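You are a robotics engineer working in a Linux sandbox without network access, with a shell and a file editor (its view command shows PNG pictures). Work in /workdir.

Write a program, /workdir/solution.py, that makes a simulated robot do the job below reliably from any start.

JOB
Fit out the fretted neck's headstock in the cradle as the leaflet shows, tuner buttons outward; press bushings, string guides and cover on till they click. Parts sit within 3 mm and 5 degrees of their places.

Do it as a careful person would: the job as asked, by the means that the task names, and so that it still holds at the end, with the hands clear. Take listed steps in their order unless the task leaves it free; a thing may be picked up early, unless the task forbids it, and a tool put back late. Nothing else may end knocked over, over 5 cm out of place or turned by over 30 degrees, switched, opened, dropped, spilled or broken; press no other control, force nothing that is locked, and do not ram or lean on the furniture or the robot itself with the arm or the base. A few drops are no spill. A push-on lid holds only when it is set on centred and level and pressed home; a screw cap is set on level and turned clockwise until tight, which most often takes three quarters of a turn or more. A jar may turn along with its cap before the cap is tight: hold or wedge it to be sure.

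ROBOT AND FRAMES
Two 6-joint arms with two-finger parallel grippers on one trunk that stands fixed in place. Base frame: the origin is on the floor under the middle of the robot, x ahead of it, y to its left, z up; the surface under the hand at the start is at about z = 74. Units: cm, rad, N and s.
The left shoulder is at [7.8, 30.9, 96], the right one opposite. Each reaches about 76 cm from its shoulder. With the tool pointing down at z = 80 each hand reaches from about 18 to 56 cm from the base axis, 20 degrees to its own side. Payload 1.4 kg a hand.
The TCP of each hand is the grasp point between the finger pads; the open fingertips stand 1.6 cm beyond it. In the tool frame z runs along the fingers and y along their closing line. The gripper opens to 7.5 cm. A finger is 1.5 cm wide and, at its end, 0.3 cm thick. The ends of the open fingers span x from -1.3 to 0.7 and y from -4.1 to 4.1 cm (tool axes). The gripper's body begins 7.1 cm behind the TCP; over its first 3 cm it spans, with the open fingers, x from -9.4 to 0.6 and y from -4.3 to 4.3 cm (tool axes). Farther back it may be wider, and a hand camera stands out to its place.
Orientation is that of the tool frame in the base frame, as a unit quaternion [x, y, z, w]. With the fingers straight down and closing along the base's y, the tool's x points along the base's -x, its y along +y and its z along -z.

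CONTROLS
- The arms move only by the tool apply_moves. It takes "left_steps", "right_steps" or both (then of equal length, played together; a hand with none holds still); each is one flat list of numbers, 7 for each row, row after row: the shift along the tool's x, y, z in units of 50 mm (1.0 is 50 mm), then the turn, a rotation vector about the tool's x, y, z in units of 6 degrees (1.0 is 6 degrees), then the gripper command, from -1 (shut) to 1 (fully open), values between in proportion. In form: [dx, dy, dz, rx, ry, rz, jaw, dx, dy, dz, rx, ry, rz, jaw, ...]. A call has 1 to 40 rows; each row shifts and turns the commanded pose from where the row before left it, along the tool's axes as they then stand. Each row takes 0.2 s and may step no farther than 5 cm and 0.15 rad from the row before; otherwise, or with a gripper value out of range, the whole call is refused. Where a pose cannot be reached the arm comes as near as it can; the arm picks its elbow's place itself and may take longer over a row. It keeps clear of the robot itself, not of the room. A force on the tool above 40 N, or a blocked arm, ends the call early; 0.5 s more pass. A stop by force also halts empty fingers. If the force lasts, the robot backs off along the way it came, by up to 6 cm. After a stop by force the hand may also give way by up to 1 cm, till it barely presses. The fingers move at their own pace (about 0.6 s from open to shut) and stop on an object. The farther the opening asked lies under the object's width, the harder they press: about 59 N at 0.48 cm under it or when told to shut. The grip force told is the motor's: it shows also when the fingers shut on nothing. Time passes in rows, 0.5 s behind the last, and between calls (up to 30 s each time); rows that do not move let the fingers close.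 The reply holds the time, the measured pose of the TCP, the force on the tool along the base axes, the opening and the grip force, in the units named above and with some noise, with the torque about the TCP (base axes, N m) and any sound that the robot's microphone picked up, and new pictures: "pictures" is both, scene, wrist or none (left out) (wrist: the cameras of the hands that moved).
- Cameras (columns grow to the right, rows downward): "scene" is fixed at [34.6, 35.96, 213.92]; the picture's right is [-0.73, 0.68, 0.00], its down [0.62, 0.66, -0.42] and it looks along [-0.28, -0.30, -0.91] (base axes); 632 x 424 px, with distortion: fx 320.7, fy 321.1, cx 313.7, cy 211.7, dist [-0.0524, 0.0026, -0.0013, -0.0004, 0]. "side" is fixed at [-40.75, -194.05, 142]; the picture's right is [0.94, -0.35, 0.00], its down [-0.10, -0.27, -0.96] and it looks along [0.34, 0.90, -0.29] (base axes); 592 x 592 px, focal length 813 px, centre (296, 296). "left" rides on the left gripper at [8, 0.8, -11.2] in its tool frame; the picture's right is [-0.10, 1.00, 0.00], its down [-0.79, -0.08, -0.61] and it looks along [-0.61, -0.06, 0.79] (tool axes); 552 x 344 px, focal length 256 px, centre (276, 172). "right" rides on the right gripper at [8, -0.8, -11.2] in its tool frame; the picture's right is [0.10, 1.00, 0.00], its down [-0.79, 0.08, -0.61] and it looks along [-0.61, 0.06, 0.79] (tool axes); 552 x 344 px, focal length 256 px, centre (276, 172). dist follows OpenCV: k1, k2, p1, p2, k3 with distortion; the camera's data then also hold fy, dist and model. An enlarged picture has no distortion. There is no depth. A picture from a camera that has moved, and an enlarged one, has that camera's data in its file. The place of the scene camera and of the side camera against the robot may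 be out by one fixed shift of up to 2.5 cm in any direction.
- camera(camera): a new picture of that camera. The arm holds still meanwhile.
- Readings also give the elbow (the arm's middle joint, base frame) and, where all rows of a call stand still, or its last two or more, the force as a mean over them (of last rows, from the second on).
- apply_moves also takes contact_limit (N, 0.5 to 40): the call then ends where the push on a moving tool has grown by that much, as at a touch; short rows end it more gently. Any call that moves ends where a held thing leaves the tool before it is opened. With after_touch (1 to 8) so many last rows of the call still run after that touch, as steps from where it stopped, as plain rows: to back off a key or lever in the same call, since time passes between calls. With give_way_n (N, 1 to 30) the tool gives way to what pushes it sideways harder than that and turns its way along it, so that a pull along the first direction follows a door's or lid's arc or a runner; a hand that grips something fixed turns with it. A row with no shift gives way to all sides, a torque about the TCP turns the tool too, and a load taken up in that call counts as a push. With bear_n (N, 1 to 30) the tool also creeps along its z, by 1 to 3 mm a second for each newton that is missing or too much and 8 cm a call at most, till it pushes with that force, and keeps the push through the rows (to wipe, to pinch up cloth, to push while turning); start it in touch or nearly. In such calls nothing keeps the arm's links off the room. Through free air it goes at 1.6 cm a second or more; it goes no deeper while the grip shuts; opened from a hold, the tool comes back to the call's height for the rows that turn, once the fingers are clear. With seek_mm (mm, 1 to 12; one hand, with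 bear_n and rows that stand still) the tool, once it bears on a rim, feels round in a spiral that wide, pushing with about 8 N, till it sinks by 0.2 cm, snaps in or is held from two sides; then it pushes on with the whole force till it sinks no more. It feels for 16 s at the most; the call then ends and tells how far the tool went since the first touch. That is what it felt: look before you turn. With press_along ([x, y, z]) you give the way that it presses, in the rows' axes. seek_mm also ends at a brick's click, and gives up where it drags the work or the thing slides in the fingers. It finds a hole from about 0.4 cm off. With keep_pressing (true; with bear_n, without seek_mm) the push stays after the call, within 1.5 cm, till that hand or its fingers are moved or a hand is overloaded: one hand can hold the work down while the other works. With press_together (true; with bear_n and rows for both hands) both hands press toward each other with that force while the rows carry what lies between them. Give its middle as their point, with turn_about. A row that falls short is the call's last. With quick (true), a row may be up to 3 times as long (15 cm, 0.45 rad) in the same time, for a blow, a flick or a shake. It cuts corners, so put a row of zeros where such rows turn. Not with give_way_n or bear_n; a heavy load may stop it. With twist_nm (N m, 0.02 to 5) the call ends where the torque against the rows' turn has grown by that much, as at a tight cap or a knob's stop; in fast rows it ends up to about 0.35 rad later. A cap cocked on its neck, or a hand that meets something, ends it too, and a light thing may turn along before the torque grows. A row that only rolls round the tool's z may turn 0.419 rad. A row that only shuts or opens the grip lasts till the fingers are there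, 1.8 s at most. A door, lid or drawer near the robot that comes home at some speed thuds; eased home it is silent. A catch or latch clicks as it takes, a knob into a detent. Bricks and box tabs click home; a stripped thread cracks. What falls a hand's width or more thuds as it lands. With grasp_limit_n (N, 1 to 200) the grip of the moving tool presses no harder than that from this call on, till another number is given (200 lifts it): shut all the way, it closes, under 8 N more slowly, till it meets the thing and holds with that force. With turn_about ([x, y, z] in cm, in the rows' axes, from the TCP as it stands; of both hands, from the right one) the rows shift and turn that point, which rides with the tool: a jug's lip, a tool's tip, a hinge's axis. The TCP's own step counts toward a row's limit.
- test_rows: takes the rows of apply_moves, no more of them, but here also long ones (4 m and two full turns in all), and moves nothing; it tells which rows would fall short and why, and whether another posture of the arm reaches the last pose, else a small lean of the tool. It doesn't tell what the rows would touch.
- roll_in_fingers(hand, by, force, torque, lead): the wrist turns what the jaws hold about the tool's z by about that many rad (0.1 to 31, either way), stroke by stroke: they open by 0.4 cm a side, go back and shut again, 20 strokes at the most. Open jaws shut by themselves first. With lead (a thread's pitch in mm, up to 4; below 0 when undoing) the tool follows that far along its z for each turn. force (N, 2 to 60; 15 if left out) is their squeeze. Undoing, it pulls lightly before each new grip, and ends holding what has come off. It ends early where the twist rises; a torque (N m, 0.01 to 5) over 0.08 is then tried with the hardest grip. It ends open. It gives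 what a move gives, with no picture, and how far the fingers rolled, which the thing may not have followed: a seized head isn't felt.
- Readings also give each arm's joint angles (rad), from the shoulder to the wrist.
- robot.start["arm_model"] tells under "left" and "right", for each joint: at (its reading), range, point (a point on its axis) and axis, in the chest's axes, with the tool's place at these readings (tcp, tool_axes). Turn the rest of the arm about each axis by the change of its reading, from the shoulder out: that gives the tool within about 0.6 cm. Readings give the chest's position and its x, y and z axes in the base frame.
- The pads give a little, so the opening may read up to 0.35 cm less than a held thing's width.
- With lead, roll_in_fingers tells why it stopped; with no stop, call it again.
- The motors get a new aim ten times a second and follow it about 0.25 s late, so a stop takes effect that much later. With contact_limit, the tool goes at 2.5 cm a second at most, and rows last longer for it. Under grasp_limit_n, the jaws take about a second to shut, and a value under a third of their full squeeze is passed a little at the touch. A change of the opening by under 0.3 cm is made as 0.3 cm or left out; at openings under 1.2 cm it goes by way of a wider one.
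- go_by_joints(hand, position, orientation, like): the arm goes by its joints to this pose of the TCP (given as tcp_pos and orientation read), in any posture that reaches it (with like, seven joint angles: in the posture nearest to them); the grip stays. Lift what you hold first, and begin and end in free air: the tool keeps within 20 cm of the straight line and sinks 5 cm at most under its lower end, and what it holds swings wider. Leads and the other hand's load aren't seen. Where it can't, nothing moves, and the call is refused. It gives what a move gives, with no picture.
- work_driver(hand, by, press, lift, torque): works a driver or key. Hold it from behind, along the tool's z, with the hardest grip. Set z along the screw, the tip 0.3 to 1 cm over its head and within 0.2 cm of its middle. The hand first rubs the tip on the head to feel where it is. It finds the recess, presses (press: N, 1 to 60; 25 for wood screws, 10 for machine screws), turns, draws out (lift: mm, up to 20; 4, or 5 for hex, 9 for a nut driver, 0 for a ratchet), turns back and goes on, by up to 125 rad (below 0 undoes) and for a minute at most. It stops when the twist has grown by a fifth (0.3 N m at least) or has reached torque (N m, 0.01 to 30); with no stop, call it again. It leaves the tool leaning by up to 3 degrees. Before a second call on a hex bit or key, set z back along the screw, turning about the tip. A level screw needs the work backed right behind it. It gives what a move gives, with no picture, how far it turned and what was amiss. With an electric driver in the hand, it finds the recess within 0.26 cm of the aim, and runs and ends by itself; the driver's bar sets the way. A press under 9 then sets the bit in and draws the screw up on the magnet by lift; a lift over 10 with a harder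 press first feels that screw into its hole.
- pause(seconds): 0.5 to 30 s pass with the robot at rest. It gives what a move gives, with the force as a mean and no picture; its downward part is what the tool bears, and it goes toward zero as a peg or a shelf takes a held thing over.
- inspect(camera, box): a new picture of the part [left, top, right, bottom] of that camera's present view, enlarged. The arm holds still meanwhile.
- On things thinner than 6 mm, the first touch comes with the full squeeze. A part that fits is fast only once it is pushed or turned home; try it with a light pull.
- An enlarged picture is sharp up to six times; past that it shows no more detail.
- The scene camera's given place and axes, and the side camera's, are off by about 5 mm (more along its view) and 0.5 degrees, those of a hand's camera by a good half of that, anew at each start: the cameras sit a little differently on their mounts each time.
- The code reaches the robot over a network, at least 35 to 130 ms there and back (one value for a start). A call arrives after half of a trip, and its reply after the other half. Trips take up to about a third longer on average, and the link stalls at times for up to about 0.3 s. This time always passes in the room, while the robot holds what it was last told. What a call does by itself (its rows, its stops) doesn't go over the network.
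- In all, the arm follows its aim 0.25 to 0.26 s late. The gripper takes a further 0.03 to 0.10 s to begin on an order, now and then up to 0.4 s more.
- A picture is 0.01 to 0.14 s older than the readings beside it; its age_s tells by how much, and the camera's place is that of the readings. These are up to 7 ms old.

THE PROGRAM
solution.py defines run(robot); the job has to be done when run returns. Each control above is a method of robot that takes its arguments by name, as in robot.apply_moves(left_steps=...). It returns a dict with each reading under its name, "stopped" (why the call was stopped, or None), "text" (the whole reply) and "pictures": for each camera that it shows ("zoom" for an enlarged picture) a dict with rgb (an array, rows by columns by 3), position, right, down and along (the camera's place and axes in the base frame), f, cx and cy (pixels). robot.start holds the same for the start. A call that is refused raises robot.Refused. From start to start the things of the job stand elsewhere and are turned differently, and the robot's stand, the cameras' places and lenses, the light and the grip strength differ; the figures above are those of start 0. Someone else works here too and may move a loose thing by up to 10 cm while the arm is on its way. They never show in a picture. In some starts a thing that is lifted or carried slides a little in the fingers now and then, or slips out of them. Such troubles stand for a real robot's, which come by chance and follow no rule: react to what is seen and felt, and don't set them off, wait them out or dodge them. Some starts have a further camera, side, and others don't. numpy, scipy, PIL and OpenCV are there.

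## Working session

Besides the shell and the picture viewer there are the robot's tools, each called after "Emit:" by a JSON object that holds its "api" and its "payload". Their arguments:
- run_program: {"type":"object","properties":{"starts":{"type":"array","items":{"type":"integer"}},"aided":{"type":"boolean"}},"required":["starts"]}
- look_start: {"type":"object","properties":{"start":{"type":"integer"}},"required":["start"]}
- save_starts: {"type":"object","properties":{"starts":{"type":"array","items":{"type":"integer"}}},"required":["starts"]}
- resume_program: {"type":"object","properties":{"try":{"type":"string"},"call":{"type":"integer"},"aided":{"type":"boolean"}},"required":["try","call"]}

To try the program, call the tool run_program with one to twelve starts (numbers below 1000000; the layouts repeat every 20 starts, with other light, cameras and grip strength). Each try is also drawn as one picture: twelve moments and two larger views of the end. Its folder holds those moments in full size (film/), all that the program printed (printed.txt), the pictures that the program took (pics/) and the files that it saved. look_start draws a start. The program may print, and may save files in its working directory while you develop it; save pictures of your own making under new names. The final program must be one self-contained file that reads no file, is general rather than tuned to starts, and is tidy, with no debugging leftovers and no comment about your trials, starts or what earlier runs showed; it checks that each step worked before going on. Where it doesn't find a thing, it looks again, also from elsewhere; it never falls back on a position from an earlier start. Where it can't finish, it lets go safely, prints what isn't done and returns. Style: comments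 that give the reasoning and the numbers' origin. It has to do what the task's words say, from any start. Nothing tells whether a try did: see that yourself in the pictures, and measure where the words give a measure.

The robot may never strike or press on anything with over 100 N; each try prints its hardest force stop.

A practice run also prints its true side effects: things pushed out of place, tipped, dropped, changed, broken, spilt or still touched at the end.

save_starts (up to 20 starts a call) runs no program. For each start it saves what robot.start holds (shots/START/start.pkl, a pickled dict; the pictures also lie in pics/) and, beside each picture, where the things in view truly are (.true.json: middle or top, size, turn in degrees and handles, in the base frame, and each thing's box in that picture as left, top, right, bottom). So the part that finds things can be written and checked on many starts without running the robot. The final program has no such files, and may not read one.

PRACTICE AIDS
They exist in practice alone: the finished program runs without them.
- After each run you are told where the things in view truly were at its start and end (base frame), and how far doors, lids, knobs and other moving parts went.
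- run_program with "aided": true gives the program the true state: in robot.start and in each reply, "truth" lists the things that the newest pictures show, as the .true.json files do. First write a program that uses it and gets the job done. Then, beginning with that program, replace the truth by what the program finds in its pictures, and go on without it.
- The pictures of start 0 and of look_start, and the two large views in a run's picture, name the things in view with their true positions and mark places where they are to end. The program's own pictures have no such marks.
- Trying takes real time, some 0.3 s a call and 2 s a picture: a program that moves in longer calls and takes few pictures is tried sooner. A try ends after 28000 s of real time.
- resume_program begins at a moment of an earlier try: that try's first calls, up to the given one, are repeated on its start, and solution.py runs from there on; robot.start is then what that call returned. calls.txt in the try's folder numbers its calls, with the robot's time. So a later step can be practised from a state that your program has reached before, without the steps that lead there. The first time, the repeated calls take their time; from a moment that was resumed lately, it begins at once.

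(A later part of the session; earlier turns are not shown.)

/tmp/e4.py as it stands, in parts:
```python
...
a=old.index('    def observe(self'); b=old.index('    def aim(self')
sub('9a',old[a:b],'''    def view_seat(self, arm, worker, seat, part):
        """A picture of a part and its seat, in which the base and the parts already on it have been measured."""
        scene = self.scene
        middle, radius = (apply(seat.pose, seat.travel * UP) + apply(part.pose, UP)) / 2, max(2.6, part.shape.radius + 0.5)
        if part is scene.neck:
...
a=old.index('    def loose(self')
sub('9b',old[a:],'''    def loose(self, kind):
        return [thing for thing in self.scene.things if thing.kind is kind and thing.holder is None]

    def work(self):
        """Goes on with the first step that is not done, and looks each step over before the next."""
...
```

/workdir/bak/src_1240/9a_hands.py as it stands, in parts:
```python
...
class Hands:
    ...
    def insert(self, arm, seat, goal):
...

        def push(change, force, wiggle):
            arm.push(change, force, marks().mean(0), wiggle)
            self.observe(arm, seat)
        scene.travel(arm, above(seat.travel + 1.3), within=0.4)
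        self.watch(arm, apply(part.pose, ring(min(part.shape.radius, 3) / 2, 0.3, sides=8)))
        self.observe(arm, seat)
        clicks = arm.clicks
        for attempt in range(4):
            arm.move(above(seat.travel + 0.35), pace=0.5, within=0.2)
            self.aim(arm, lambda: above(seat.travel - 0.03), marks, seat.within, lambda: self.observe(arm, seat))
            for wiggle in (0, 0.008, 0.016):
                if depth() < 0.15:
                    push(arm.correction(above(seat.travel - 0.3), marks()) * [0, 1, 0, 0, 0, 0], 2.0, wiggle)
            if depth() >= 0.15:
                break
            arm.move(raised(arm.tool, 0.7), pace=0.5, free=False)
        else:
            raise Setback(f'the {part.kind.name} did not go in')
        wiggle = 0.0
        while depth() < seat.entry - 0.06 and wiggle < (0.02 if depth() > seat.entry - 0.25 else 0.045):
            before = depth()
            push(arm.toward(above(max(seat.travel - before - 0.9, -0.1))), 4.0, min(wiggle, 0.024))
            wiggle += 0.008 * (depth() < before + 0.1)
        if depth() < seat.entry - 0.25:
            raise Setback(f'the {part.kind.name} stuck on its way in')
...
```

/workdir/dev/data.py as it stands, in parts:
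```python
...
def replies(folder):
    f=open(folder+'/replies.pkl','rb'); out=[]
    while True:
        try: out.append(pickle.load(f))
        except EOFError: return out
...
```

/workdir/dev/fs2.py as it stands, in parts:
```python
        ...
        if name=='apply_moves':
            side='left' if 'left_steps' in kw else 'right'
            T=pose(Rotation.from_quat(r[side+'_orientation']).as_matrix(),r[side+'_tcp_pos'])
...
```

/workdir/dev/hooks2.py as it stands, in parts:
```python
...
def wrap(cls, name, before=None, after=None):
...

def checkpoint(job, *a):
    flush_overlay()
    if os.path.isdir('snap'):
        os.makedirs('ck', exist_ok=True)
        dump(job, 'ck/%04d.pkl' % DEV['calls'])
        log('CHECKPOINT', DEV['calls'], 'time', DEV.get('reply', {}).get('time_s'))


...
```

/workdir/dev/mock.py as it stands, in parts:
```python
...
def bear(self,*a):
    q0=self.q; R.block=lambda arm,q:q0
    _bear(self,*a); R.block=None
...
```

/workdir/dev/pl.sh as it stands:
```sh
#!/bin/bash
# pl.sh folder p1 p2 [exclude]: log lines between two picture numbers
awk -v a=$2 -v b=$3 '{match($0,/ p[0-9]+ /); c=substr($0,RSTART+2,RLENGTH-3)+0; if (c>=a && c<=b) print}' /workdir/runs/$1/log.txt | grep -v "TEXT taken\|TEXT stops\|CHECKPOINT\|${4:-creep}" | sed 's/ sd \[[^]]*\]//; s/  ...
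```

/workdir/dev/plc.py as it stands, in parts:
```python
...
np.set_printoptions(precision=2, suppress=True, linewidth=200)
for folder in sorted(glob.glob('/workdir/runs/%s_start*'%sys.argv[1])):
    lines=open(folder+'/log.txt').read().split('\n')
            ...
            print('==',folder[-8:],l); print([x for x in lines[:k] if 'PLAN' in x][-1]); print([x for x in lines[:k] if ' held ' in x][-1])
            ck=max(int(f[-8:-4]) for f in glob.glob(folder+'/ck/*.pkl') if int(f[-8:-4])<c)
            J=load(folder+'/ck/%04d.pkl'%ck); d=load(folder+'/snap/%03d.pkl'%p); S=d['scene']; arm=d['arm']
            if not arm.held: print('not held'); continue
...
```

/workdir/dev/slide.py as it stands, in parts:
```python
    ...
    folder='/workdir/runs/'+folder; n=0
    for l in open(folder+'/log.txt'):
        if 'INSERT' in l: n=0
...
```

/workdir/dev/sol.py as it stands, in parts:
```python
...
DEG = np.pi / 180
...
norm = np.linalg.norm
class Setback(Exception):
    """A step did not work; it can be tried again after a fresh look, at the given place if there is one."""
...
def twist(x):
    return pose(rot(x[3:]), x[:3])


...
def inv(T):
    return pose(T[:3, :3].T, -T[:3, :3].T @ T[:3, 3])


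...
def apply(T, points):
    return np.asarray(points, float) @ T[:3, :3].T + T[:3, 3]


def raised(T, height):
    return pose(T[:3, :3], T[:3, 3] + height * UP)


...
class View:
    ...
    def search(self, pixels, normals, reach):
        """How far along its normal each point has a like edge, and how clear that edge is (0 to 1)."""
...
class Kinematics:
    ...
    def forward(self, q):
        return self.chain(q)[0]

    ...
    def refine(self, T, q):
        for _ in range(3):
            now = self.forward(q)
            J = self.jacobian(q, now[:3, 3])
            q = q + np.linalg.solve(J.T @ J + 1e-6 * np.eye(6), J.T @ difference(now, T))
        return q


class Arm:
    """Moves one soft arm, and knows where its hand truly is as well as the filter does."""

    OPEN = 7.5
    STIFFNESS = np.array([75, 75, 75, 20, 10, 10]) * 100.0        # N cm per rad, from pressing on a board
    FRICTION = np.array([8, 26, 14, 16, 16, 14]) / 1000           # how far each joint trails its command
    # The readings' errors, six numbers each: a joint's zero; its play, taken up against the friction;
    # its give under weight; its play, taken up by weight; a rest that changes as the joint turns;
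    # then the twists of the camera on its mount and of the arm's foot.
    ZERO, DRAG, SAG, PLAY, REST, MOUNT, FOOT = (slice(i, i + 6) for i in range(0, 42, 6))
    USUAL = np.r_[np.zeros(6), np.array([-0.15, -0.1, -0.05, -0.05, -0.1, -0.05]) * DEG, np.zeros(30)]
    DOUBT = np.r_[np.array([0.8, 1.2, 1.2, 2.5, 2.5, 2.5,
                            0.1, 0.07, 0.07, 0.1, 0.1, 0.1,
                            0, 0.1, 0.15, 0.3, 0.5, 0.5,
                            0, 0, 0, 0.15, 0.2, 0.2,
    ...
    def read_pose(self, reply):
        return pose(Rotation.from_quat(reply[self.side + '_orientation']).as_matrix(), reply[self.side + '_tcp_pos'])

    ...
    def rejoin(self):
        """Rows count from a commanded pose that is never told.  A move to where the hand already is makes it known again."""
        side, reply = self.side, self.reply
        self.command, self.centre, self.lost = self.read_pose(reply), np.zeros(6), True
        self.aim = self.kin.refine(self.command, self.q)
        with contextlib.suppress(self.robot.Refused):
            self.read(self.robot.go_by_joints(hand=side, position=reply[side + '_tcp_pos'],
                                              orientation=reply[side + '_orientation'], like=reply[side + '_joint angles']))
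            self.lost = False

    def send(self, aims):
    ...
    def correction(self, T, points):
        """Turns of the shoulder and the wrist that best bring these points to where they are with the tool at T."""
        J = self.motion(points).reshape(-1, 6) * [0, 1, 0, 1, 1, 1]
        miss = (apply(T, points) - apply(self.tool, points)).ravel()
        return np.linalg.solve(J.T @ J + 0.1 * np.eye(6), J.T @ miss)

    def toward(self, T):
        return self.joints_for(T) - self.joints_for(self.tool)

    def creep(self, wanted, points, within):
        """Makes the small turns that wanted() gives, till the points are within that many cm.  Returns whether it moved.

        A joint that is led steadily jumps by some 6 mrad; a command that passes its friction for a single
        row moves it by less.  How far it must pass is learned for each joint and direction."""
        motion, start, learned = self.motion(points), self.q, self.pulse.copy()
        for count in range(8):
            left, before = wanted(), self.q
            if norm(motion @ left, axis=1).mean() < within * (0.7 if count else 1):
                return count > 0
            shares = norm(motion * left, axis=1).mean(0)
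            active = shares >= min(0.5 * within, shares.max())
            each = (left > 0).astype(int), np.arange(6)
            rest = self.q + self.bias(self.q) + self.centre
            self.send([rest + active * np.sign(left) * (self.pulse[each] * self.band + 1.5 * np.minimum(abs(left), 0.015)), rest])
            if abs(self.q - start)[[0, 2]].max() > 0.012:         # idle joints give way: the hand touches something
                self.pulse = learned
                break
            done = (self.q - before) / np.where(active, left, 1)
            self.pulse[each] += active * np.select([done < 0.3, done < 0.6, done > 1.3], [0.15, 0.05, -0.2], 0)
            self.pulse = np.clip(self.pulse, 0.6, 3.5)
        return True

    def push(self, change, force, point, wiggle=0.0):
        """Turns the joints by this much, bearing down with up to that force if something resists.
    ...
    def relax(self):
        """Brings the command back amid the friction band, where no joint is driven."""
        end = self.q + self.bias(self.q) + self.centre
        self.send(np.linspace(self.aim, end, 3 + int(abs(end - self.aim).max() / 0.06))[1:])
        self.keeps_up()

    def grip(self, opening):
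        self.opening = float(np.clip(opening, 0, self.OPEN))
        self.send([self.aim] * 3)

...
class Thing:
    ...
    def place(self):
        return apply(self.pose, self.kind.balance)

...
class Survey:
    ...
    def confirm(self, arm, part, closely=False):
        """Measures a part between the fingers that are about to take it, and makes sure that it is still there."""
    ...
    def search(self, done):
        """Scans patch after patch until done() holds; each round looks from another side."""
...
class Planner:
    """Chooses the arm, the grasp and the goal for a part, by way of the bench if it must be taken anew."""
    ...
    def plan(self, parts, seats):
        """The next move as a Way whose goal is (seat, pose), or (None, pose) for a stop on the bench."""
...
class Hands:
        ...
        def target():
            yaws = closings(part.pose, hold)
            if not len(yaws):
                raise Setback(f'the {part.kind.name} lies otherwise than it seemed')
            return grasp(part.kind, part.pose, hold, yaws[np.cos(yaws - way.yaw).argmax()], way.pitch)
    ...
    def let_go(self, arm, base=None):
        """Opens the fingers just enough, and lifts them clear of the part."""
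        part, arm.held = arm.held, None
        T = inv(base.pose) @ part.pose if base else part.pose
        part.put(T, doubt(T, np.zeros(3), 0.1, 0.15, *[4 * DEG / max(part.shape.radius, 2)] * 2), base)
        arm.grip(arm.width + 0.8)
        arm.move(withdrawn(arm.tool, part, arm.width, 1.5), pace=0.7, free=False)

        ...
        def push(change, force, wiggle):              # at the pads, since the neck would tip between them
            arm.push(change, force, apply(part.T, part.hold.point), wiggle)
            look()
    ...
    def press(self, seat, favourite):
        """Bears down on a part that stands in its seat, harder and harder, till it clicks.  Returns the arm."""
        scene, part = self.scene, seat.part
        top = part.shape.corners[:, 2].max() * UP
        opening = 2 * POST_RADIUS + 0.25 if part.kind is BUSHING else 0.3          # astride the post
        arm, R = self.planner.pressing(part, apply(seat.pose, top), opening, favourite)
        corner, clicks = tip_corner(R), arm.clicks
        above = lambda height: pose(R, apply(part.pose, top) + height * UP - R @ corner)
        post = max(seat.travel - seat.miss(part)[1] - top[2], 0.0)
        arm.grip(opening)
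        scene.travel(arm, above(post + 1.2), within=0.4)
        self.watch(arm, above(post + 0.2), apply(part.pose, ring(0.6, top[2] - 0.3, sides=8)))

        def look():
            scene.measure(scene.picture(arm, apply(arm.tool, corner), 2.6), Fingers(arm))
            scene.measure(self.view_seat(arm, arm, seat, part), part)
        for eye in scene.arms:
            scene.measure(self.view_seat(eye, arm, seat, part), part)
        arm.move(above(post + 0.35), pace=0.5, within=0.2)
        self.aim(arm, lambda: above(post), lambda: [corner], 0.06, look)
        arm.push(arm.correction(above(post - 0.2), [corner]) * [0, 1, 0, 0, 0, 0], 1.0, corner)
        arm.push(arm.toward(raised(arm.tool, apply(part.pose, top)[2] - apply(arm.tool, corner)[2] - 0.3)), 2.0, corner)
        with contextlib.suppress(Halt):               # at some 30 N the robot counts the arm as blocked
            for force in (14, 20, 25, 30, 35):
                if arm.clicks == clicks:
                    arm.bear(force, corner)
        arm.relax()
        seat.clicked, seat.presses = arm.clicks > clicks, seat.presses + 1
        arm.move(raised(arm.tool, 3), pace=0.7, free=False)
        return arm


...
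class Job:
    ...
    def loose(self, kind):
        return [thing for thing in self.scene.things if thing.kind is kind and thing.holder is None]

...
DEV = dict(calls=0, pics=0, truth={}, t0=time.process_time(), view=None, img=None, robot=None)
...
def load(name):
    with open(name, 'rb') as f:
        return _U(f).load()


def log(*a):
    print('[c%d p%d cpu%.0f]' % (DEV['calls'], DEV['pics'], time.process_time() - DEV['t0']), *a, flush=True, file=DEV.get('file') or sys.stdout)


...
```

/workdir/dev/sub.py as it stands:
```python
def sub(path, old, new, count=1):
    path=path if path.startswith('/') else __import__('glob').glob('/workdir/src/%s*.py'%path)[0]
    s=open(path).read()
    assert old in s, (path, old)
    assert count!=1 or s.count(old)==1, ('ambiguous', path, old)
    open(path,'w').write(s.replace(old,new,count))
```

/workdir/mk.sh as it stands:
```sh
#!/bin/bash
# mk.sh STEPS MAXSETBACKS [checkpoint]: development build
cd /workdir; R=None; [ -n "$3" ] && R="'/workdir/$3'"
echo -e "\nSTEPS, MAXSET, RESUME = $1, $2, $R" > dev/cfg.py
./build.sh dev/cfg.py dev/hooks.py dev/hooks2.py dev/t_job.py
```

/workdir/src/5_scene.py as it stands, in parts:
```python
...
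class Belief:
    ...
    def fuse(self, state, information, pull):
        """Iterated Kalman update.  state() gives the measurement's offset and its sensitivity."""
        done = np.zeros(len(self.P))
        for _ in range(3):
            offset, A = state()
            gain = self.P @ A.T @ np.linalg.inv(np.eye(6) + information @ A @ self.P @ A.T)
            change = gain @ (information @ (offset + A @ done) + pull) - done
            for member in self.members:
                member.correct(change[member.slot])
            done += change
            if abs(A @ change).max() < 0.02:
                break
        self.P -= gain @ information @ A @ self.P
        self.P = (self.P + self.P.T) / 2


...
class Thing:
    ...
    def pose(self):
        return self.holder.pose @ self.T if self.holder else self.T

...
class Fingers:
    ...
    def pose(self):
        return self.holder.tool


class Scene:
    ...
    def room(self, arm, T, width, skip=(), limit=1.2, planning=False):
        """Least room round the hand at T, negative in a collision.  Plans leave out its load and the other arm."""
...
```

```bash
cd /workdir/dev && python3 - <<'EOF'
import pickle,numpy as np
np.set_printoptions(precision=2, suppress=True, linewidth=200)
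def rows(folder,a,b,side):
    f=open('/workdir/runs/%s/replies.pkl'%folder,'rb')
    while True:
        try: n,name,kw,r=pickle.load(f)
        except EOFError: break
        if a<=n<=b and name in('apply_moves',):
            R=np.reshape(kw.get(side+'_steps',[0]*7),(-1,7))
            print(n,'tcp',r[side+'_tcp_pos'],'F',r[side+'_contact_force'],'w',r[side+'_width'],'q',r[side+'_joint angles'],(r['stopped'] or '')[:20]); print('    ',(R[:,:3]*5).round(2).tolist()[:4],R[-1,6])
rows('022_start104',1781,1790,'right')
rows('022_start113',1298,1302,'left')
EOF
./pl.sh 022_start104 567 571 XX | cut -c1-170
```

```text
1781 tcp [38.24, 14.65, 77.29] F [2.4, 4.5, -1.4] w 1.58 q [0.995, 0.96, 0.0, 1.312, 0.335, 1.854, 0.475] 
     [[-0.73, 0.34, -0.02], [-0.34, -0.15, -0.01], [-0.21, 0.11, -0.05], [-0.09, 0.04, -0.02]] -0.5733333333333333
1783 tcp [37.97, 14.48, 76.18] F [-1.0, -1.0, -0.8] w 1.58 q [0.997, 0.976, 0.0, 1.328, 0.311, 1.854, 0.475] 
     [[2.62, -0.07, 1.63], [0.21, 0.03, 0.23], [0.21, 0.03, 0.23], [0.09, 0.01, 0.1]] -0.5733333333333333
1785 tcp [38.53, 15.34, 77.87] F [-0.8, -1.0, 0.6] w 1.58 q [0.997, 0.948, 0.0, 1.33, 0.288, 1.854, 0.475] 
     [[-1.87, 0.62, -0.96], [-1.9, 0.64, -0.95], [2.08, -0.79, 0.85], [2.05, -0.77, 0.87]] -0.5733333333333333
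1786 tcp [37.94, 14.56, 76.26] F [1.8, 3.6, -2.8] w 1.58 q [0.998, 0.974, 0.0, 1.33, 0.309, 1.854, 0.476] 
     [[3.36, -1.12, 1.86], [-2.43, 0.75, -1.53], [-2.47, 0.78, -1.51]] -0.5733333333333333
1787 tcp [38.45, 15.18, 77.3] F [1.3, 1.6, 0.0] w 1.58 q [0.998, 0.958, 0.0, 1.33, 0.286, 1.857, 0.475] 
     [[-2.14, 0.29, -0.72], [3.86, -0.87, 1.21]] -0.5733333333333333
1788 tcp [38.01, 14.5, 75.9] F [-1.4, -1.0, 1.3] w 1.58 q [0.998, 0.983, 0.0, 1.33, 0.302, 1.857, 0.475] stopped in row 4 (ri
     [[1.9, -0.66, 1.15], [1.88, -0.64, 1.16], [-2.42, 0.75, -1.51], [-2.46, 0.77, -1.49]] -0.5733333333333333
1789 tcp [38.01, 14.5, 75.91] F [-0.5, -0.6, -0.1] w 1.58 q [0.998, 0.983, 0.0, 1.33, 0.302, 1.859, 0.475] 
     [[0, 0, 0]] 0
1790 tcp [38.07, 14.44, 75.93] F [-0.5, 0.8, -1.4] w 1.58 q [0.997, 0.983, 0.0, 1.33, 0.302, 1.857, 0.475] 
     [[-0.3, 0.04, -0.24], [-0.3, 0.04, -0.24]] -0.5733333333333333
1298 tcp [59.42, 5.48, 80.57] F [-9.0, 3.2, 2.4] w 0.29 q [0.433, 1.051, 0.0, 0.998, 0.518, 1.602, 0.079] 
     [[-1.29, -0.06, -1.0], [-1.29, -0.06, -1.0]] -0.92
1299 tcp [59.53, 5.47, 80.28] F [-2.8, 1.0, 9.4] w 0.29 q [0.433, 1.056, 0.0, 1.004, 0.504, 1.604, 0.079] 
     [[3.6, 0.19, 1.74], [3.69, 0.2, 1.81], [3.59, 0.19, 1.84], [0.0, 0.0, 0.0]] -0.92
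1300 tcp [60.3, 5.17, 79.44] F [-2.1, 0.5, 2.6] w 0.29 q [0.433, 1.073, 0.0, 1.018, 0.436, 1.607, 0.079] stopped in row 6 (le
     [[1.37, 0.09, 0.96], [2.47, 0.13, 1.25], [2.43, 0.13, 1.27], [2.39, 0.12, 1.28]] -0.92
1301 tcp [60.39, 5.23, 79.5] F [0.2, -1.1, 1.4] w 0.25 q [0.431, 1.073, 0.0, 1.018, 0.435, 1.607, 0.079] 
     [[-0.02, 0.12, 0.17], [-0.02, 0.12, 0.17]] -0.92
1302 tcp [60.01, 5.41, 81.6] F [4.3, -2.9, 1.3] w 0.29 q [0.431, 1.049, 0.0, 0.967, 0.532, 1.607, 0.079] 
     [[-2.28, -0.0, -2.0], [-0.44, -0.01, -0.61], [-0.54, -0.01, -0.76], [-0.43, -0.01, -0.62]] -0.92
1779 p567 confirm [39.12 15.07 74.6 ] in tool [2.36 0.35 4.54] TRUTH slotted bone nut [38.2, 14.8, 74.6] yaw -60.0 tilt 0
1781 p567 move right [38.69 14.83 77.21] lean35 miss [0.08 0.05 0.04] in 2
1782 p568 confirm [39.04 15.09 74.61] in tool [1.16 0.1 2.33] TRUTH slotted bone nut [38.2, 14.8, 74.6] yaw -60.0 tilt 0
1783 p568 move right [38.62 14.85 76.3 ] lean35 miss [-0.12 -0.2 -0.22] in 1
1784 p569 confirm [39.05 15.07 74.61] in tool [0.25 0.08 1.62] TRUTH slotted bone nut [38.2, 14.8, 74.6] yaw -60.0 tilt 0
1788 p569 STOPPED stopped in row 4 (right hand): the force on the tool passed its limit at 40 N (the readings are from after the stop); the commanded 
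1788 p569 HALT the right arm: stopped in row 4 (right hand): the force on the tool passed its limit at 40 N (the readings are from after the stop); th
1788 p569 RECOVER None
1791 p569 move right [38.58 14.65 78.85] lean35 miss [0.14 0.18 0.94] in 1
1794 p570 follow_up block [60.17 21.05 73.99]
1794 p570 REVIEW nut
```

```bash
cd /workdir/dev && cat > pulses.py <<'EOF'
from data import *
import sys,re
np.set_printoptions(precision=1, suppress=True, linewidth=200)
out=[]
for folder in sorted(glob.glob('/workdir/runs/%s_start*'%sys.argv[1])):
    R=replies(folder); byn={r[0]:r for r in R}
    cks=sorted(int(f[-8:-4]) for f in glob.glob(folder+'/ck/*.pkl'))
    J=load(folder+'/ck/%04d.pkl'%cks[0]); kins={a.side:a.kin for a in J.scene.arms}; arms={a.side:a for a in J.scene.arms}
    for l in open(folder+'/log.txt'):
        m=re.match(r'\[c(\d+) .* creep \[([^\]]*)\] got .* in (\d+) left',l)
        if not m: continue
        c,k=int(m.group(1)),int(m.group(3))
        for n in range(c-k+1,c+1):
            _,name,kw,r=byn[n]
            if name!='apply_moves': continue
            side='left' if 'left_steps' in kw else 'right'; kin=kins[side]
            j=n-1
            while side+'_tcp_pos' not in byn[j][3]: j-=1
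            prev=byn[j][3]
            def Q(r): return kin.refine(arms[side].read_pose(r),np.array(r[side+'_joint angles'])[kin.MOVING])
            q0,q1=Q(prev),Q(r)
            rows=np.reshape(kw[side+'_steps'],(-1,7)); T=kin.forward(q0); aim=q0; aims=[]
            for row in rows:
                T=T@twist(np.r_[row[:3]*5,row[3:6]*6*DEG]); aim=kin.refine(T,aim); aims.append(aim)
            aims=np.array(aims)-aims[-1]
            lead=aims[abs(aims).argmax(0),np.arange(6)]
            out.append((int(folder[-3:]),n,len(rows),*lead*1000,*(q1-q0)*1000))
out=np.array(out); np.save('/tmp/pulses.npy',out)
for j in (1,3,4,5):
    print('joint',j)
    for sg in (1,-1):
        lead,got=out[:,3+j]*sg,out[:,9+j]*sg
        for lo,hi in zip((10,18,24,30,36,44,52,60,70,80),(18,24,30,36,44,52,60,70,80,150)):
            m=(lead>=lo)&(lead<hi)
            if m.sum(): print('  ',sg,lo,hi,'n',m.sum(),'rows>2',(out[m,2]>2).sum(),'got pct',np.percentile(got[m],[10,50,75,90,100]))
EOF
python3 pulses.py 022
```

```text
joint 1
   1 18 24 n 3 rows>2 0 got pct [0.4 1.  1.3 1.5 1.7]
   1 24 30 n 26 rows>2 0 got pct [-1.5  0.2  1.   3.4  7.9]
   1 30 36 n 61 rows>2 0 got pct [-0.4  0.5  1.6  3.9 14.7]
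   1 36 44 n 108 rows>2 0 got pct [-0.9  0.7  2.6  6.5 16.1]
   1 44 52 n 189 rows>2 1 got pct [-1.3  1.5  3.6  6.8 15.9]
   1 52 60 n 146 rows>2 3 got pct [-0.2  2.6  6.8 12.3 24.1]
   1 60 70 n 91 rows>2 12 got pct [ 0.2  9.5 18.3 22.6 33.1]
   1 70 80 n 37 rows>2 17 got pct [-0.1  4.7 18.7 25.8 37.9]
   1 80 150 n 13 rows>2 11 got pct [ 0.5  3.5  6.4 17.7 26.3]
   -1 10 18 n 1 rows>2 0 got pct [0.2 0.2 0.2 0.2 0.2]
   -1 18 24 n 1 rows>2 0 got pct [2.1 2.1 2.1 2.1 2.1]
   -1 24 30 n 13 rows>2 0 got pct [-0.1  0.8  2.8  8.7 10.4]
   -1 30 36 n 50 rows>2 0 got pct [-0.5  1.   2.7  5.5 12.9]
   -1 36 44 n 136 rows>2 0 got pct [-0.7  0.7  2.5  5.5 22.2]
   -1 44 52 n 188 rows>2 2 got pct [-0.5  0.9  2.2  6.3 18.6]
   -1 52 60 n 147 rows>2 8 got pct [-0.6  1.7  5.  11.  21.4]
   -1 60 70 n 117 rows>2 20 got pct [-0.1  3.8 10.9 18.6 28. ]
   -1 70 80 n 23 rows>2 7 got pct [ 2.2 15.4 18.8 23.4 30.3]
   -1 80 150 n 61 rows>2 59 got pct [-2.1  1.  27.  31.1 35.6]
joint 3
   1 10 18 n 42 rows>2 0 got pct [-2.   0.4  4.2  5.9  7.8]
   1 18 24 n 206 rows>2 1 got pct [-1.8  0.8  3.   6.  18.4]
   1 24 30 n 433 rows>2 6 got pct [-1.4  1.6  4.3  8.  32.6]
   1 30 36 n 372 rows>2 5 got pct [-1.3  2.9  5.9  9.7 22.3]
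   1 36 44 n 228 rows>2 20 got pct [-0.1  4.9  8.5 12.  38.2]
   1 44 52 n 67 rows>2 11 got pct [-0.6  5.6 10.4 12.4 24.9]
   1 52 60 n 19 rows>2 1 got pct [-1.   5.8 10.8 13.1 16.9]
   1 60 70 n 29 rows>2 0 got pct [-2.8  0.8  5.6 13.2 20.7]
   1 70 80 n 27 rows>2 1 got pct [-4.4  1.4  4.4  8.4 21.6]
   1 80 150 n 11 rows>2 1 got pct [-8.5 -3.6  0.7  6.4 36.3]
   -1 10 18 n 34 rows>2 1 got pct [-1.8  2.2  3.5  6.  12.7]
   -1 18 24 n 212 rows>2 5 got pct [-1.4  1.5  3.6  6.8 19.5]
   -1 24 30 n 468 rows>2 10 got pct [-1.2  1.9  4.4  7.1 17.8]
   -1 30 36 n 484 rows>2 18 got pct [-1.1  3.1  5.9  8.6 19.9]
   -1 36 44 n 388 rows>2 14 got pct [-1.   4.3  8.  11.3 20. ]
   -1 44 52 n 162 rows>2 5 got pct [-0.5  5.9  9.7 13.5 22.6]
   -1 52 60 n 68 rows>2 6 got pct [-1.5  5.7 12.5 18.3 28.2]
   -1 60 70 n 35 rows>2 1 got pct [-3.7  2.7  6.8 11.  29.2]
   -1 70 80 n 17 rows>2 2 got pct [-8.1  2.3  9.1 20.9 29.3]
   -1 80 150 n 78 rows>2 6 got pct [-7.   0.   2.   5.4 10.3]
joint 4
   1 10 18 n 8 rows>2 0 got pct [-0.2 -0.   0.3  1.6  3.7]
   1 18 24 n 117 rows>2 0 got pct [-0.2  1.6  2.6  3.9  5.4]
   1 24 30 n 416 rows>2 7 got pct [-0.2  2.   3.4  4.6 10.7]
   1 30 36 n 408 rows>2 7 got pct [ 0.1  3.   4.8  6.6 12.6]
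   1 36 44 n 238 rows>2 3 got pct [-0.1  3.3  5.6  7.7 14.4]
   1 44 52 n 126 rows>2 4 got pct [ 0.2  4.3  7.8 11.1 18.9]
   1 52 60 n 57 rows>2 0 got pct [-0.3  4.7  8.  12.7 24.4]
   1 60 70 n 31 rows>2 3 got pct [-0.1  3.9  8.  11.9 26. ]
   1 70 80 n 22 rows>2 3 got pct [ 2.4  6.3 10.  12.7 20.8]
   1 80 150 n 15 rows>2 2 got pct [-0.7  4.8  8.5 11.6 25.4]
   -1 10 18 n 17 rows>2 1 got pct [-0.4  3.   4.7  5.4  6.4]
   -1 18 24 n 195 rows>2 9 got pct [-0.4  1.6  3.   5.  11.5]
   -1 24 30 n 606 rows>2 6 got pct [-0.2  2.1  3.7  5.3 14.3]
   -1 30 36 n 396 rows>2 9 got pct [ 0.3  3.3  5.1  6.8 15.7]
   -1 36 44 n 171 rows>2 4 got pct [ 0.5  4.5  7.6 10.3 20. ]
   -1 44 52 n 74 rows>2 15 got pct [ 0.1  4.4  7.8 10.  14.2]
   -1 52 60 n 56 rows>2 9 got pct [-0.1  2.6  8.4 13.6 16.9]
   -1 60 70 n 35 rows>2 0 got pct [ 0.2  3.4  6.4  9.1 13.1]
   -1 70 80 n 13 rows>2 0 got pct [ 1.9  3.9  9.5 12.3 15.8]
   -1 80 150 n 1 rows>2 0 got pct [6.5 6.5 6.5 6.5 6.5]
joint 5
   1 10 18 n 2 rows>2 0 got pct [1.6 1.9 2.1 2.2 2.3]
   1 18 24 n 20 rows>2 0 got pct [0.  1.8 3.1 5.  5.9]
   1 24 30 n 32 rows>2 2 got pct [-0.4  2.3  3.4  5.3  8. ]
   1 30 36 n 32 rows>2 6 got pct [ 1.8  3.6  5.3  6.5 10.4]
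   1 36 44 n 9 rows>2 1 got pct [4.3 7.  7.3 8.  8.9]
   1 44 52 n 5 rows>2 0 got pct [ 8.5 10.1 10.1 11.  11.6]
   -1 18 24 n 9 rows>2 0 got pct [-1.   0.3  0.8  2.3  2.4]
   -1 24 30 n 37 rows>2 2 got pct [-0.1  2.2  4.4  5.3  8.2]
   -1 30 36 n 23 rows>2 1 got pct [ 2.   4.   5.9  7.9 10.6]
   -1 36 44 n 26 rows>2 0 got pct [ 5.   7.8  9.8 10.9 11.6]
   -1 44 52 n 12 rows>2 0 got pct [ 7.4 10.1 11.  12.2 14.3]
   -1 52 60 n 6 rows>2 0 got pct [10.1 11.2 12.5 14.1 15.2]
```

```bash
cd /workdir/dev && cat > prs.py <<'EOF'
import re,glob,sys,numpy as np,collections
np.set_printoptions(precision=2, suppress=True, linewidth=200)
by=collections.defaultdict(list)
for f in sorted(glob.glob('/workdir/runs/%s_start*/log.txt'%sys.argv[1])):
    kind=None
    for l in open(f):
        m=re.search(r'p(\d+) cpu\d+\] PRESS (.*)',l)
        if m: kind=m.group(2); seq=[]; p=m.group(1); lean=0; last=0
        if kind:
            m=re.search(r'lean(\d+)',l)
            if m: lean=int(m.group(1))
            m=re.search(r'(push|bear) ([\d.]+) .*tcp \[([^\]]*)\]',l)
            if m: seq.append((m.group(1),float(m.group(2)),np.array(m.group(3).split(),float)))
            m=re.search(r'pressed (\w+) (\w+)',l)
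            if m:
                pu=[s[2] for s in seq if s[0]=='push']; be=[s[2] for s in seq if s[0]=='bear']
                tot=np.sum(be,0) if be else np.zeros(3)
                by[kind].append((np.hypot(*pu[0][:2]),pu[0][2],np.hypot(*np.sum(pu,0)[:2]),np.sum(pu,0)[2],np.hypot(*tot[:2]),tot[2],len(be),m.group(2)=='True',lean))
                if m.group(2)!='True' or by[kind][-1][2]>0.3: print(f[18:30],p,kind,np.array(by[kind][-1]))
                kind=None
for k,v in by.items(): print(k,len(v)); print(np.percentile(np.array(v,float),[0,10,50,90,100],axis=0))
EOF
python3 prs.py 022
```

```text
start102/log 253 bushing [ 0.3  -0.51  0.4  -0.76  0.2  -0.34  1.    1.   35.  ]
start102/log 280 bushing [ 0.36 -0.79  0.32 -0.8   0.14 -0.25  1.    1.   35.  ]
start102/log 314 bushing [ 0.37 -0.93  0.31 -0.96  0.04 -0.28  1.    1.   37.  ]
start102/log 500 string guide [ 0.14 -0.17  0.47 -0.19  0.76 -1.14  1.    0.   39.  ]
start103/log 463 string guide [ 0.07 -0.48  0.3  -0.36  0.1  -0.45  2.    0.   31.  ]
start104/log 441 string guide [ 0.28 -1.23  0.23 -0.99  0.8  -1.34  2.    0.   33.  ]
start105/log 261 bushing [ 0.28 -0.72  0.36 -1.1   0.07 -0.2   2.    1.    4.  ]
start105/log 290 bushing [ 0.17 -0.46  0.34 -0.97  0.08 -0.18  2.    1.   10.  ]
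start105/log 346 bushing [ 0.24 -0.53  0.34 -1.04  0.12 -0.21  2.    1.   15.  ]
start106/log 290 bushing [ 0.13 -0.37  0.32 -0.9   0.11 -0.24  3.    0.   14.  ]
start106/log 353 bushing [ 0.26 -0.62  0.57 -1.02  0.19 -0.31  3.    0.   14.  ]
start107/log 305 bushing [ 0.24 -0.64  0.4  -0.99  0.07 -0.21  2.    1.    4.  ]
start107/log 330 bushing [ 0.22 -0.6   0.39 -1.01  0.07 -0.24  2.    1.    4.  ]
start113/log 408 string guide [ 0.04 -0.41  0.34 -0.44  0.82 -1.16  2.    0.   40.  ]
start113/log 414 string guide [ 0.08 -0.12  0.44 -0.14  0.11 -0.27  1.    1.   38.  ]
start115/log 197 bushing [ 0.17 -0.44  0.46 -1.04  0.09 -0.25  2.    1.    4.  ]
start115/log 309 bushing [ 0.18 -0.63  0.39 -1.01  0.14 -0.25  3.    0.   14.  ]
start117/log 226 bushing [ 0.27 -0.64  0.43 -1.06  0.19 -0.21  3.    0.   16.  ]
start117/log 288 bushing [ 0.31 -0.97  0.33 -1.07  0.23 -0.27  2.    1.   19.  ]
start117/log 315 bushing [ 0.19 -0.57  0.34 -0.96  0.17 -0.24  2.    1.   31.  ]
bushing 76
[[ 0.03 -1.13  0.03 -1.29  0.   -0.39  0.    0.    4.  ]
 [ 0.13 -0.92  0.06 -1.16  0.04 -0.33  2.    1.    5.  ]
 [ 0.19 -0.64  0.18 -1.01  0.09 -0.27  2.    1.   25.  ]
 [ 0.27 -0.42  0.35 -0.82  0.17 -0.21  2.    1.   36.  ]
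 [ 0.37 -0.    0.57 -0.03  0.23  0.    3.    1.   42.  ]]
string guide 26
[[ 0.04 -1.23  0.02 -0.99  0.03 -1.34  1.    0.   10.  ]
 [ 0.05 -0.53  0.05 -0.57  0.06 -1.15  1.    0.   15.  ]
 [ 0.1  -0.4   0.11 -0.41  0.11 -0.23  1.    1.   30.  ]
 [ 0.15 -0.11  0.32 -0.13  0.77 -0.18  2.    1.   38.5 ]
 [ 0.31 -0.03  0.47 -0.02  0.82 -0.16  3.    1.   40.  ]]
cover 11
[[ 0.02 -0.7   0.03 -0.7   0.   -0.32  0.    1.    5.  ]
 [ 0.05 -0.44  0.04 -0.47  0.03 -0.28  1.    1.    9.  ]
 [ 0.09 -0.33  0.09 -0.37  0.09 -0.24  1.    1.   30.  ]
 [ 0.12 -0.16  0.12 -0.2   0.16 -0.17  2.    1.   35.  ]
 [ 0.29 -0.04  0.29 -0.03  0.17  0.    2.    1.   36.  ]]
```

```bash
cd /workdir/dev && cat > /tmp/f4.py <<'EOF'
from sub import sub
sub('4', """            self.send([rest + active * np.sign(left) * (self.pulse[each] * self.band + 1.5 * np.minimum(abs(left), 0.015)), rest])
""", """            lead = np.minimum(self.pulse[each] * self.band + 1.5 * np.minimum(abs(left), 0.015), self.HARDEST_PULSE * self.band)
            self.send([rest + active * np.sign(left) * lead, rest])
""")
sub('4', "self.pulse = np.clip(self.pulse, 0.6, 3.5)", "self.pulse = np.clip(self.pulse, 0.6, self.HARDEST_PULSE - 0.2)")
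sub('4', """    # The readings' errors, six numbers each""", """    HARDEST_PULSE = np.array([3, 2.2, 3, 3.2, 3.2, 3.2])          # in frictions; beyond this the shoulder leaps by a centimetre
    # The readings' errors, six numbers each""")
sub('4', """        self.aim = self.kin.refine(self.command, self.q)
        with contextlib""", """        self.aim, self.pulse = self.kin.refine(self.command, self.q), np.minimum(self.pulse, 1.6)
        with contextlib""")
sub('9a', """        for _ in range(3):
            self.survey.confirm(arm, part)
            pads = apply(inv(target()) @ part.pose, [hold.point])
            miss = (apply(target(), pads) - apply(arm.tool, pads))[0]
            if abs(miss[2]) < 0.07 and norm(miss[:2]) < 0.13:
                break
            if norm(miss) > 0.8:
                raise Setback(f'the fingers are stopped short of the {part.kind.name}', part.place)
            arm.creep(lambda: arm.correction(target(), pads), pads, 0.08)
""", """        for attempt in range(4):
            self.survey.confirm(arm, part)
            pads = apply(inv(target()) @ part.pose, [hold.point])
            miss = (apply(target(), pads) - apply(arm.tool, pads))[0]
            if abs(miss[2]) < max(0.3 * hold.depth, 0.09) * (1 + attempt / 3) and norm(miss[:2]) < 0.14 * (1 + attempt / 3):
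                break
            if norm(miss) > 0.8 or attempt == 3:
                raise Setback(f'the fingers did not get round the {part.kind.name}', part.place)
            arm.creep(lambda: arm.correction(target(), pads), pads, 0.1)
""")
sub('9a', '''        """Opens the fingers just enough, and lifts them clear of the part."""
        part, arm.held = arm.held, None
''', '''        """Opens the fingers as far as their room allows, and lifts them clear of the part."""
        part, arm.held = arm.held, None
        narrow, wide = (self.scene.room(arm, arm.tool, arm.width + play, [part], 0.4, planning=True) for play in (0.8, 1.5))
''')
sub('9a', "arm.grip(arm.width + 0.8)", "arm.grip(arm.width + (1.5 if wide > narrow - 0.03 else 0.8))")
sub('9a', """        arm.push(arm.toward(raised(arm.tool, apply(part.pose, top)[2] - apply(arm.tool, corner)[2] - 0.3)), 2.0, corner)
        with contextlib.suppress(Halt):               # at some 30 N the robot counts the arm as blocked
            for force in (14, 20, 25, 30, 35):
                if arm.clicks == clicks:
                    arm.bear(force, corner)
        arm.relax()
        seat.clicked, seat.presses = arm.clicks > clicks, seat.presses + 1
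""", """        if miss()[2] < -0.15:
            arm.push(arm.toward(raised(arm.tool, miss()[2] - 0.2)), 2.0, corner)
        with contextlib.suppress(Halt):               # at some 30 N the robot counts the arm as blocked
            for force in (14, 20, 25, 30, 35):
                if arm.clicks == clicks and norm(miss()[:2]) < brim:
                    seat.presses += force == 20
                    arm.bear(force, corner)
        arm.relax()
        seat.clicked = arm.clicks > clicks
""")
sub('9a', """        post = max(seat.travel - seat.miss(part)[1] - top[2], 0.0)
""", """        miss = lambda: apply(part.pose, top) - apply(arm.tool, corner)
        post = max(seat.travel - seat.miss(part)[1] - top[2], 0.0)
        brim = 0.7 * part.shape.corners[:, 1].max()   # from farther out the fingertips would slip off
""")
sub('/workdir/dev/hooks2.py', "def checkpoint(", """_pressing = Planner.pressing


def pressing_hook(self, part, point, *a):
    DEV['top'] = point - part.pose[:3, 3], part
    return _pressing(self, part, point, *a)


Planner.pressing = pressing_hook
wrap(Arm, 'bear', before=lambda s, force, point: log('    off', (apply(s.tool, point) - DEV['top'][1].pose[:3, 3] - DEV['top'][0]).round(2)))


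def checkpoint(""")
EOF
python3 - < /tmp/f4.py; cd ..; ./mk.sh 800 14; cd dev; timeout 500 python3 mock.py 0 1 2 3 5 6 2>&1 | grep "PLAN\|END\|SETBACK\|!!!\|Error\|Not done\|All parts\|rejoin" | grep -v "PLAN \(machine\|bushing\)" | sed 's/ cpu[0-9]*//' | cut -c1-140
```

```text
built
[c242 p90] PLAN neck [ 34.  -38.1  75.4] right cost 6.1 hold 1 yaw -268 pitch -30 open 5.8 seat [0.  0.  3.1]
[c670 p259] PLAN string guide [ 24.  -15.7  74.6] right cost 7.3 hold 0 yaw 45 pitch -15 open 2.2 STOPOVER [ 27.6 -16.7  74.2]
[c691 p264] PLAN string guide [ 28.2 -15.7  74.6] right cost 2.6 hold 0 yaw 60 pitch -35 open 2.2 seat [-1.9 -1.2  0.6]
[c751 p288] PLAN string guide [50.2 10.1 74.6] left cost 3.3 hold -1 yaw -90 pitch 5 open 2.1 STOPOVER [28.4  7.9 74.2]
[c773 p292] PLAN string guide [28.2  6.8 74.6] left cost 2.7 hold 0 yaw -100 pitch -35 open 2.2 seat [-1.9  1.2  0.6]
[c830 p316] PLAN cover [55.3 25.2 74.8] left cost 4.9 hold 1 yaw -29 pitch 35 open 4.4 seat [-5.3  0.   0.7]
[c886 p338] PLAN nut [27.6 16.6 74.6] right cost 2.1 hold 0 yaw -260 pitch 20 open 1.6 seat [-9.3  0.   1.9]
All parts are fitted.
[c938 p356] END 0 robot time 1060
[c230 p91] PLAN neck [ 44.5 -27.   75.4] right cost 6.3 hold 0 yaw -269 pitch 5 open 5.8 seat [0.  0.  3.1]
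[c645 p260] PLAN string guide [35.8  3.8 74.6] right cost 7.8 hold 0 yaw 30 pitch 25 open 2.2 STOPOVER [39.1  1.  74.2]
[c668 p265] PLAN string guide [38.2  0.3 74.6] left cost 3.0 hold 0 yaw -140 pitch -35 open 2.2 seat [-1.9  1.2  0.6]
[c727 p289] PLAN string guide [38.4 21.2 74.6] left cost 8.0 hold 0 yaw -21 pitch 25 open 2.2 STOPOVER [38.8  8.8 74.2]
[c746 p294] PLAN string guide [38.2  7.8 74.6] left cost 2.9 hold 0 yaw -120 pitch -35 open 2.2 seat [-1.9 -1.2  0.6]
[c808 p318] PLAN cover [45.7 11.7 74.8] left cost 4.1 hold 1 yaw 35 pitch 35 open 4.4 seat [-5.3  0.   0.7]
[c862 p340] PLAN nut [61.3 23.8 75.9] left cost 7.8 hold 0 yaw -54 pitch 40 open 1.6 seat [-9.3  0.   1.9]
All parts are fitted.
[c915 p358] END 1 robot time 1002
[c227 p86] PLAN neck [ 39.  -34.3  75.4] right cost 6.4 hold 0 yaw -89 pitch 5 open 5.8 seat [0.  0.  3.1]
[c686 p264] PLAN string guide [35.2 21.7 74.6] left cost 8.0 hold 0 yaw -33 pitch 25 open 2.2 STOPOVER [39.1 -2.4 74.2]
[c709 p269] PLAN string guide [38.2 -1.7 74.6] right cost 3.1 hold 0 yaw -220 pitch -35 open 2.2 seat [-1.9  1.2  0.6]
[c769 p293] PLAN string guide [60.7 30.7 74.6] left cost 9.7 hold 0 yaw -62 pitch 30 open 2.2 STOPOVER [39.1 -2.4 74.2]
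[c792 p298] PLAN string guide [38.2 -1.7 74.6] right cost 3.6 hold 0 yaw -220 pitch -35 open 2.2 seat [-1.9 -1.2  0.6]
[c854 p322] PLAN cover [36.3  6.6 74.8] right cost 4.0 hold 1 yaw 138 pitch 35 open 4.4 seat [-5.3  0.   0.7]
[c910 p344] PLAN nut [50.5 31.7 74.6] left cost 7.1 hold 0 yaw -64 pitch 0 open 1.6 STOPOVER [38.2 14.8 74. ]
[c930 p349] PLAN nut [38.2 14.8 74.6] right cost 2.9 hold 0 yaw 30 pitch 30 open 1.6 seat [-9.3  0.   1.9]
All parts are fitted.
[c983 p367] END 2 robot time 1123
[c245 p91] PLAN neck [ 37.  -36.5  75.4] right cost 6.3 hold 0 yaw 270 pitch 5 open 5.8 seat [0.  0.  3.1]
[c664 p260] PLAN string guide [50.8 24.9 74.6] left cost 7.8 hold 0 yaw -33 pitch 25 open 2.2 STOPOVER [34.1 -1.4 74.2]
[c687 p265] PLAN string guide [33.2 -0.7 74.6] right cost 2.9 hold 0 yaw -220 pitch -35 open 2.2 seat [-1.9 -1.2  0.6]
[c747 p289] PLAN string guide [42.9  5.1 74.6] left cost 9.0 hold 0 yaw 65 pitch -15 open 2.2 STOPOVER [32.1 13.9 74.2]
[c767 p294] PLAN string guide [33.2 14.3 74.6] left cost 4.0 hold 0 yaw 20 pitch -30 open 2.2 seat [-1.9  1.2  0.6]
[c826 p318] PLAN cover [60.4 12.2 76.1] left cost 7.8 hold 1 yaw -45 pitch 35 open 4.4 STOPOVER [33.2 -8.2 74. ]
[c847 p323] PLAN cover [33.2 -8.2 74.8] right cost 1.7 hold 0 yaw 40 pitch -15 open 2.9 seat [-5.3  0.   0.7]
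[c907 p345] PLAN nut [55.  14.4 75.9] left cost 8.3 hold 0 yaw 96 pitch -10 open 1.6 STOPOVER [33.2  6.8 74. ]
[c932 p350] PLAN nut [33.2  6.8 74.6] right cost 2.0 hold 0 yaw 90 pitch 15 open 1.6 seat [-9.3  0.   1.9]
All parts are fitted.
[c983 p368] END 3 robot time 1150
[c245 p94] PLAN neck [ 25.8 -33.1  75.4] right cost 5.6 hold 1 yaw -269 pitch -25 open 5.8 seat [0.  0.  3.1]
[c672 p263] PLAN string guide [29.3 16.7 74.6] left cost 15.2 hold 0 yaw 36 pitch -15 open 2.2 STOPOVER [28.1 15.2 74.2]
[c692 p268] PLAN string guide [29.2 14.8 74.6] left cost 9.9 hold 0 yaw -20 pitch 0 open 2.2 STOPOVER [22.6 11.3 74.2]
[c711 p273] PLAN string guide [23.2 10.3 74.6] left cost 5.5 hold 0 yaw -60 pitch -30 open 1.7 seat [-1.9  1.2  0.6]
[c773 p297] PLAN string guide [45.  14.3 74.6] left cost 10.8 hold 0 yaw -20 pitch 20 open 1.7 STOPOVER [29.8 15.8 74.2]
[c795 p302] PLAN string guide [29.2 14.8 74.6] left cost 2.8 hold 0 yaw -120 pitch -35 open 2.2 seat [-1.9 -1.2  0.6]
[c853 p326] PLAN cover [29.7  3.6 74.8] right cost 0.8 hold 0 yaw 0 pitch 5 open 2.9 seat [-5.3  0.   0.7]
[c910 p348] PLAN nut [47.  25.2 75.9] left cost 2.5 hold 0 yaw -4 pitch 25 open 1.6 seat [-9.3  0.   1.9]
All parts are fitted.
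[c961 p366] END 5 robot time 1093
[c239 p90] PLAN neck [ 32.1 -42.8  75.4] right cost 6.2 hold 1 yaw -265 pitch -30 open 5.8 seat [0.  0.  3.1]
[c669 p259] PLAN string guide [38.7 22.9 74.6] left cost 7.6 hold 0 yaw 8 pitch 25 open 2.2 STOPOVER [28.4 -9.3 74.2]
[c693 p264] PLAN string guide [28.2 -8.2 74.6] right cost 2.7 hold 0 yaw -260 pitch -35 open 2.2 seat [-1.9 -1.2  0.6]
[c754 p288] PLAN string guide [50.2 22.8 74.6] left cost 7.6 hold 0 yaw 13 pitch 25 open 2.2 STOPOVER [28.4 -9.3 74.2]
[c778 p293] PLAN string guide [28.2 -8.2 74.6] right cost 2.7 hold 0 yaw -260 pitch -35 open 2.2 seat [-1.9  1.2  0.6]
[c839 p317] PLAN cover [47.4 16.  76.1] left cost 3.6 hold 0 yaw -74 pitch 35 open 2.9 seat [-5.3  0.   0.7]
[c895 p339] PLAN nut [40.1 15.3 75.9] right cost 3.7 hold 1 yaw 44 pitch 30 open 5.3 seat [-9.3  0.   1.9]
All parts are fitted.
[c947 p357] END 6 robot time 1103
```

```bash
cd /workdir/dev && cat > ins.py <<'EOF'
import re,glob,sys,numpy as np,collections
by=collections.defaultdict(list)
for f in sorted(glob.glob('/workdir/runs/%s_start*/log.txt'%sys.argv[1])):
    kind=None
    for l in open(f):
        m=re.search(r'PLAN .* hold (-?\d) yaw (-?\d+) pitch (-?\d+)',l)
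        if m: hold,pitch=int(m.group(1)),int(m.group(3))
        m=re.search(r'p(\d+) cpu\d+\] INSERT ([a-z ]+) \[',l)
        if m: kind=m.group(2); n=0; one=0; p=m.group(1); w=0; sl=0
        if kind:
            n+='observe' in l; one+='ONE-EYED' in l; w+='watch from' in l; sl+='SLIDE' in l
            if 'let go' in l or 'RECOVER' in l:
                by[kind].append((n,one,w,sl,'let go' in l,hold,pitch,f.split('start')[1].split('/')[0]+':'+p)); kind=None
for k,v in by.items():
    print(k,len(v),'observes pct',np.percentile([x[0] for x in v],[10,50,90,100]),'failed',sum(not x[4] for x in v),'one-eyed',sum(x[1]>0 for x in v))
    print('    ',' '.join('%s/n%d/w%d/h%d/p%d%s%s'%(x[7],x[0],x[2],x[5],x[6],'' if x[4] else '/FAIL','/SLIDE'*x[3]) for x in v if x[0]>14 or not x[4] or x[3] or k in sys.argv[2:]))
EOF
python3 ins.py '02[12]' 'string guide'
```

```text
machine head 151 observes pct [ 4.  5.  7. 25.] failed 5 one-eyed 0
     13:178/n25/w1/h0/p35/FAIL 9:164/n4/w1/h0/p10/FAIL 9:856/n3/w1/h0/p10/FAIL 9:918/n5/w1/h0/p20/FAIL 106:144/n18/w2/h0/p25/FAIL
neck 29 observes pct [ 0.   8.  13.2 17. ] failed 8 one-eyed 0
     12:237/n13/w1/h0/p5/FAIL 8:222/n0/w0/h1/p-25/FAIL 8:234/n0/w0/h1/p-25/FAIL 9:324/n0/w0/h1/p-25/FAIL 9:583/n0/w0/h1/p-25/FAIL 9:893/n0/w0/h1/p-25/FAIL 100:178/n0/w0/h1/p-30/FAIL 106:216/n0/w0/h1/p-30/FAIL 106:232/n17/w1/h1/p-30
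bushing 92 observes pct [ 5.  6.  8. 17.] failed 0 one-eyed 0
     104:308/n17/w1/h0/p35
string guide 27 observes pct [ 6.   7.  12.8 40. ] failed 2 one-eyed 0
     10:398/n6/w1/h0/p-35 10:433/n8/w1/h0/p-35 11:410/n20/w1/h0/p35 8:519/n28/w1/h0/p-35/FAIL 101:420/n5/w1/h0/p-30 101:450/n6/w1/h0/p-30 102:438/n8/w1/h0/p-35 102:482/n8/w1/h0/p-30 103:408/n7/w1/h0/p-35 103:447/n7/w1/h0/p-30 104:404/n6/w1/h0/p-35 104:461/n6/w1/h0/p-30 105:365/n7/w1/h0/p-35 105:413/n8/w1/h0/p-35 106:476/n6/w1/h0/p-35 106:510/n8/w1/h0/p-35 107:432/n8/w1/h0/p-35 107:471/n40/w3/h0/p35/FAIL 107:565/n8/w1/h0/p-30 113:361/n6/w1/h0/p-35 113:394/n6/w1/h0/p-30 115:383/n7/w1/h0/p-35 115:417/n7/w1/h0/p-30 117:423/n5/w1/h0/p-35 117:461/n8/w1/h0/p-35 118:405/n6/w1/h0/p-35 118:440/n8/w1/h0/p-35
cover 12 observes pct [ 4.1  7.  20.5 26. ] failed 0 one-eyed 0
     103:505/n15/w1/h0/p-15 104:494/n26/w2/h1/p35 106:550/n16/w1/h0/p5 118:470/n21/w2/h0/p40
nut 13 observes pct [ 7.2 10.  14.  14. ] failed 1 one-eyed 0
     118:537/n0/w0/h1/p20/FAIL
```

```bash
cd /workdir/dev; cat > reg.py <<'EOF'
from data import *
import sys
for f in sorted(glob.glob('/workdir/runs/%s_start*/ck/*.pkl'%sys.argv[1])):
    J=load(f); J.planner.failures=[]; J.scene.errand=None
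    left=[s for s in J.seats if not s.done]
    if not left: continue
    kind=left[0].kind; seats=[s for s in left if s.kind is kind]
    if any(s.part for s in seats) or not J.loose(kind) or any(a.held for a in J.scene.arms): continue
    print(f[14:],end=' ')
    try: J.planner.plan(J.loose(kind),seats)
    except Setback as e: print('NO WAY',e,[p.place.round(1) for p in J.loose(kind)])
EOF
cp sol.py /tmp/sol_reg.py; nohup python3 reg.py '02[12]' > /tmp/reg.txt 2>&1 &
sleep 2
```

```text
(no output)
```

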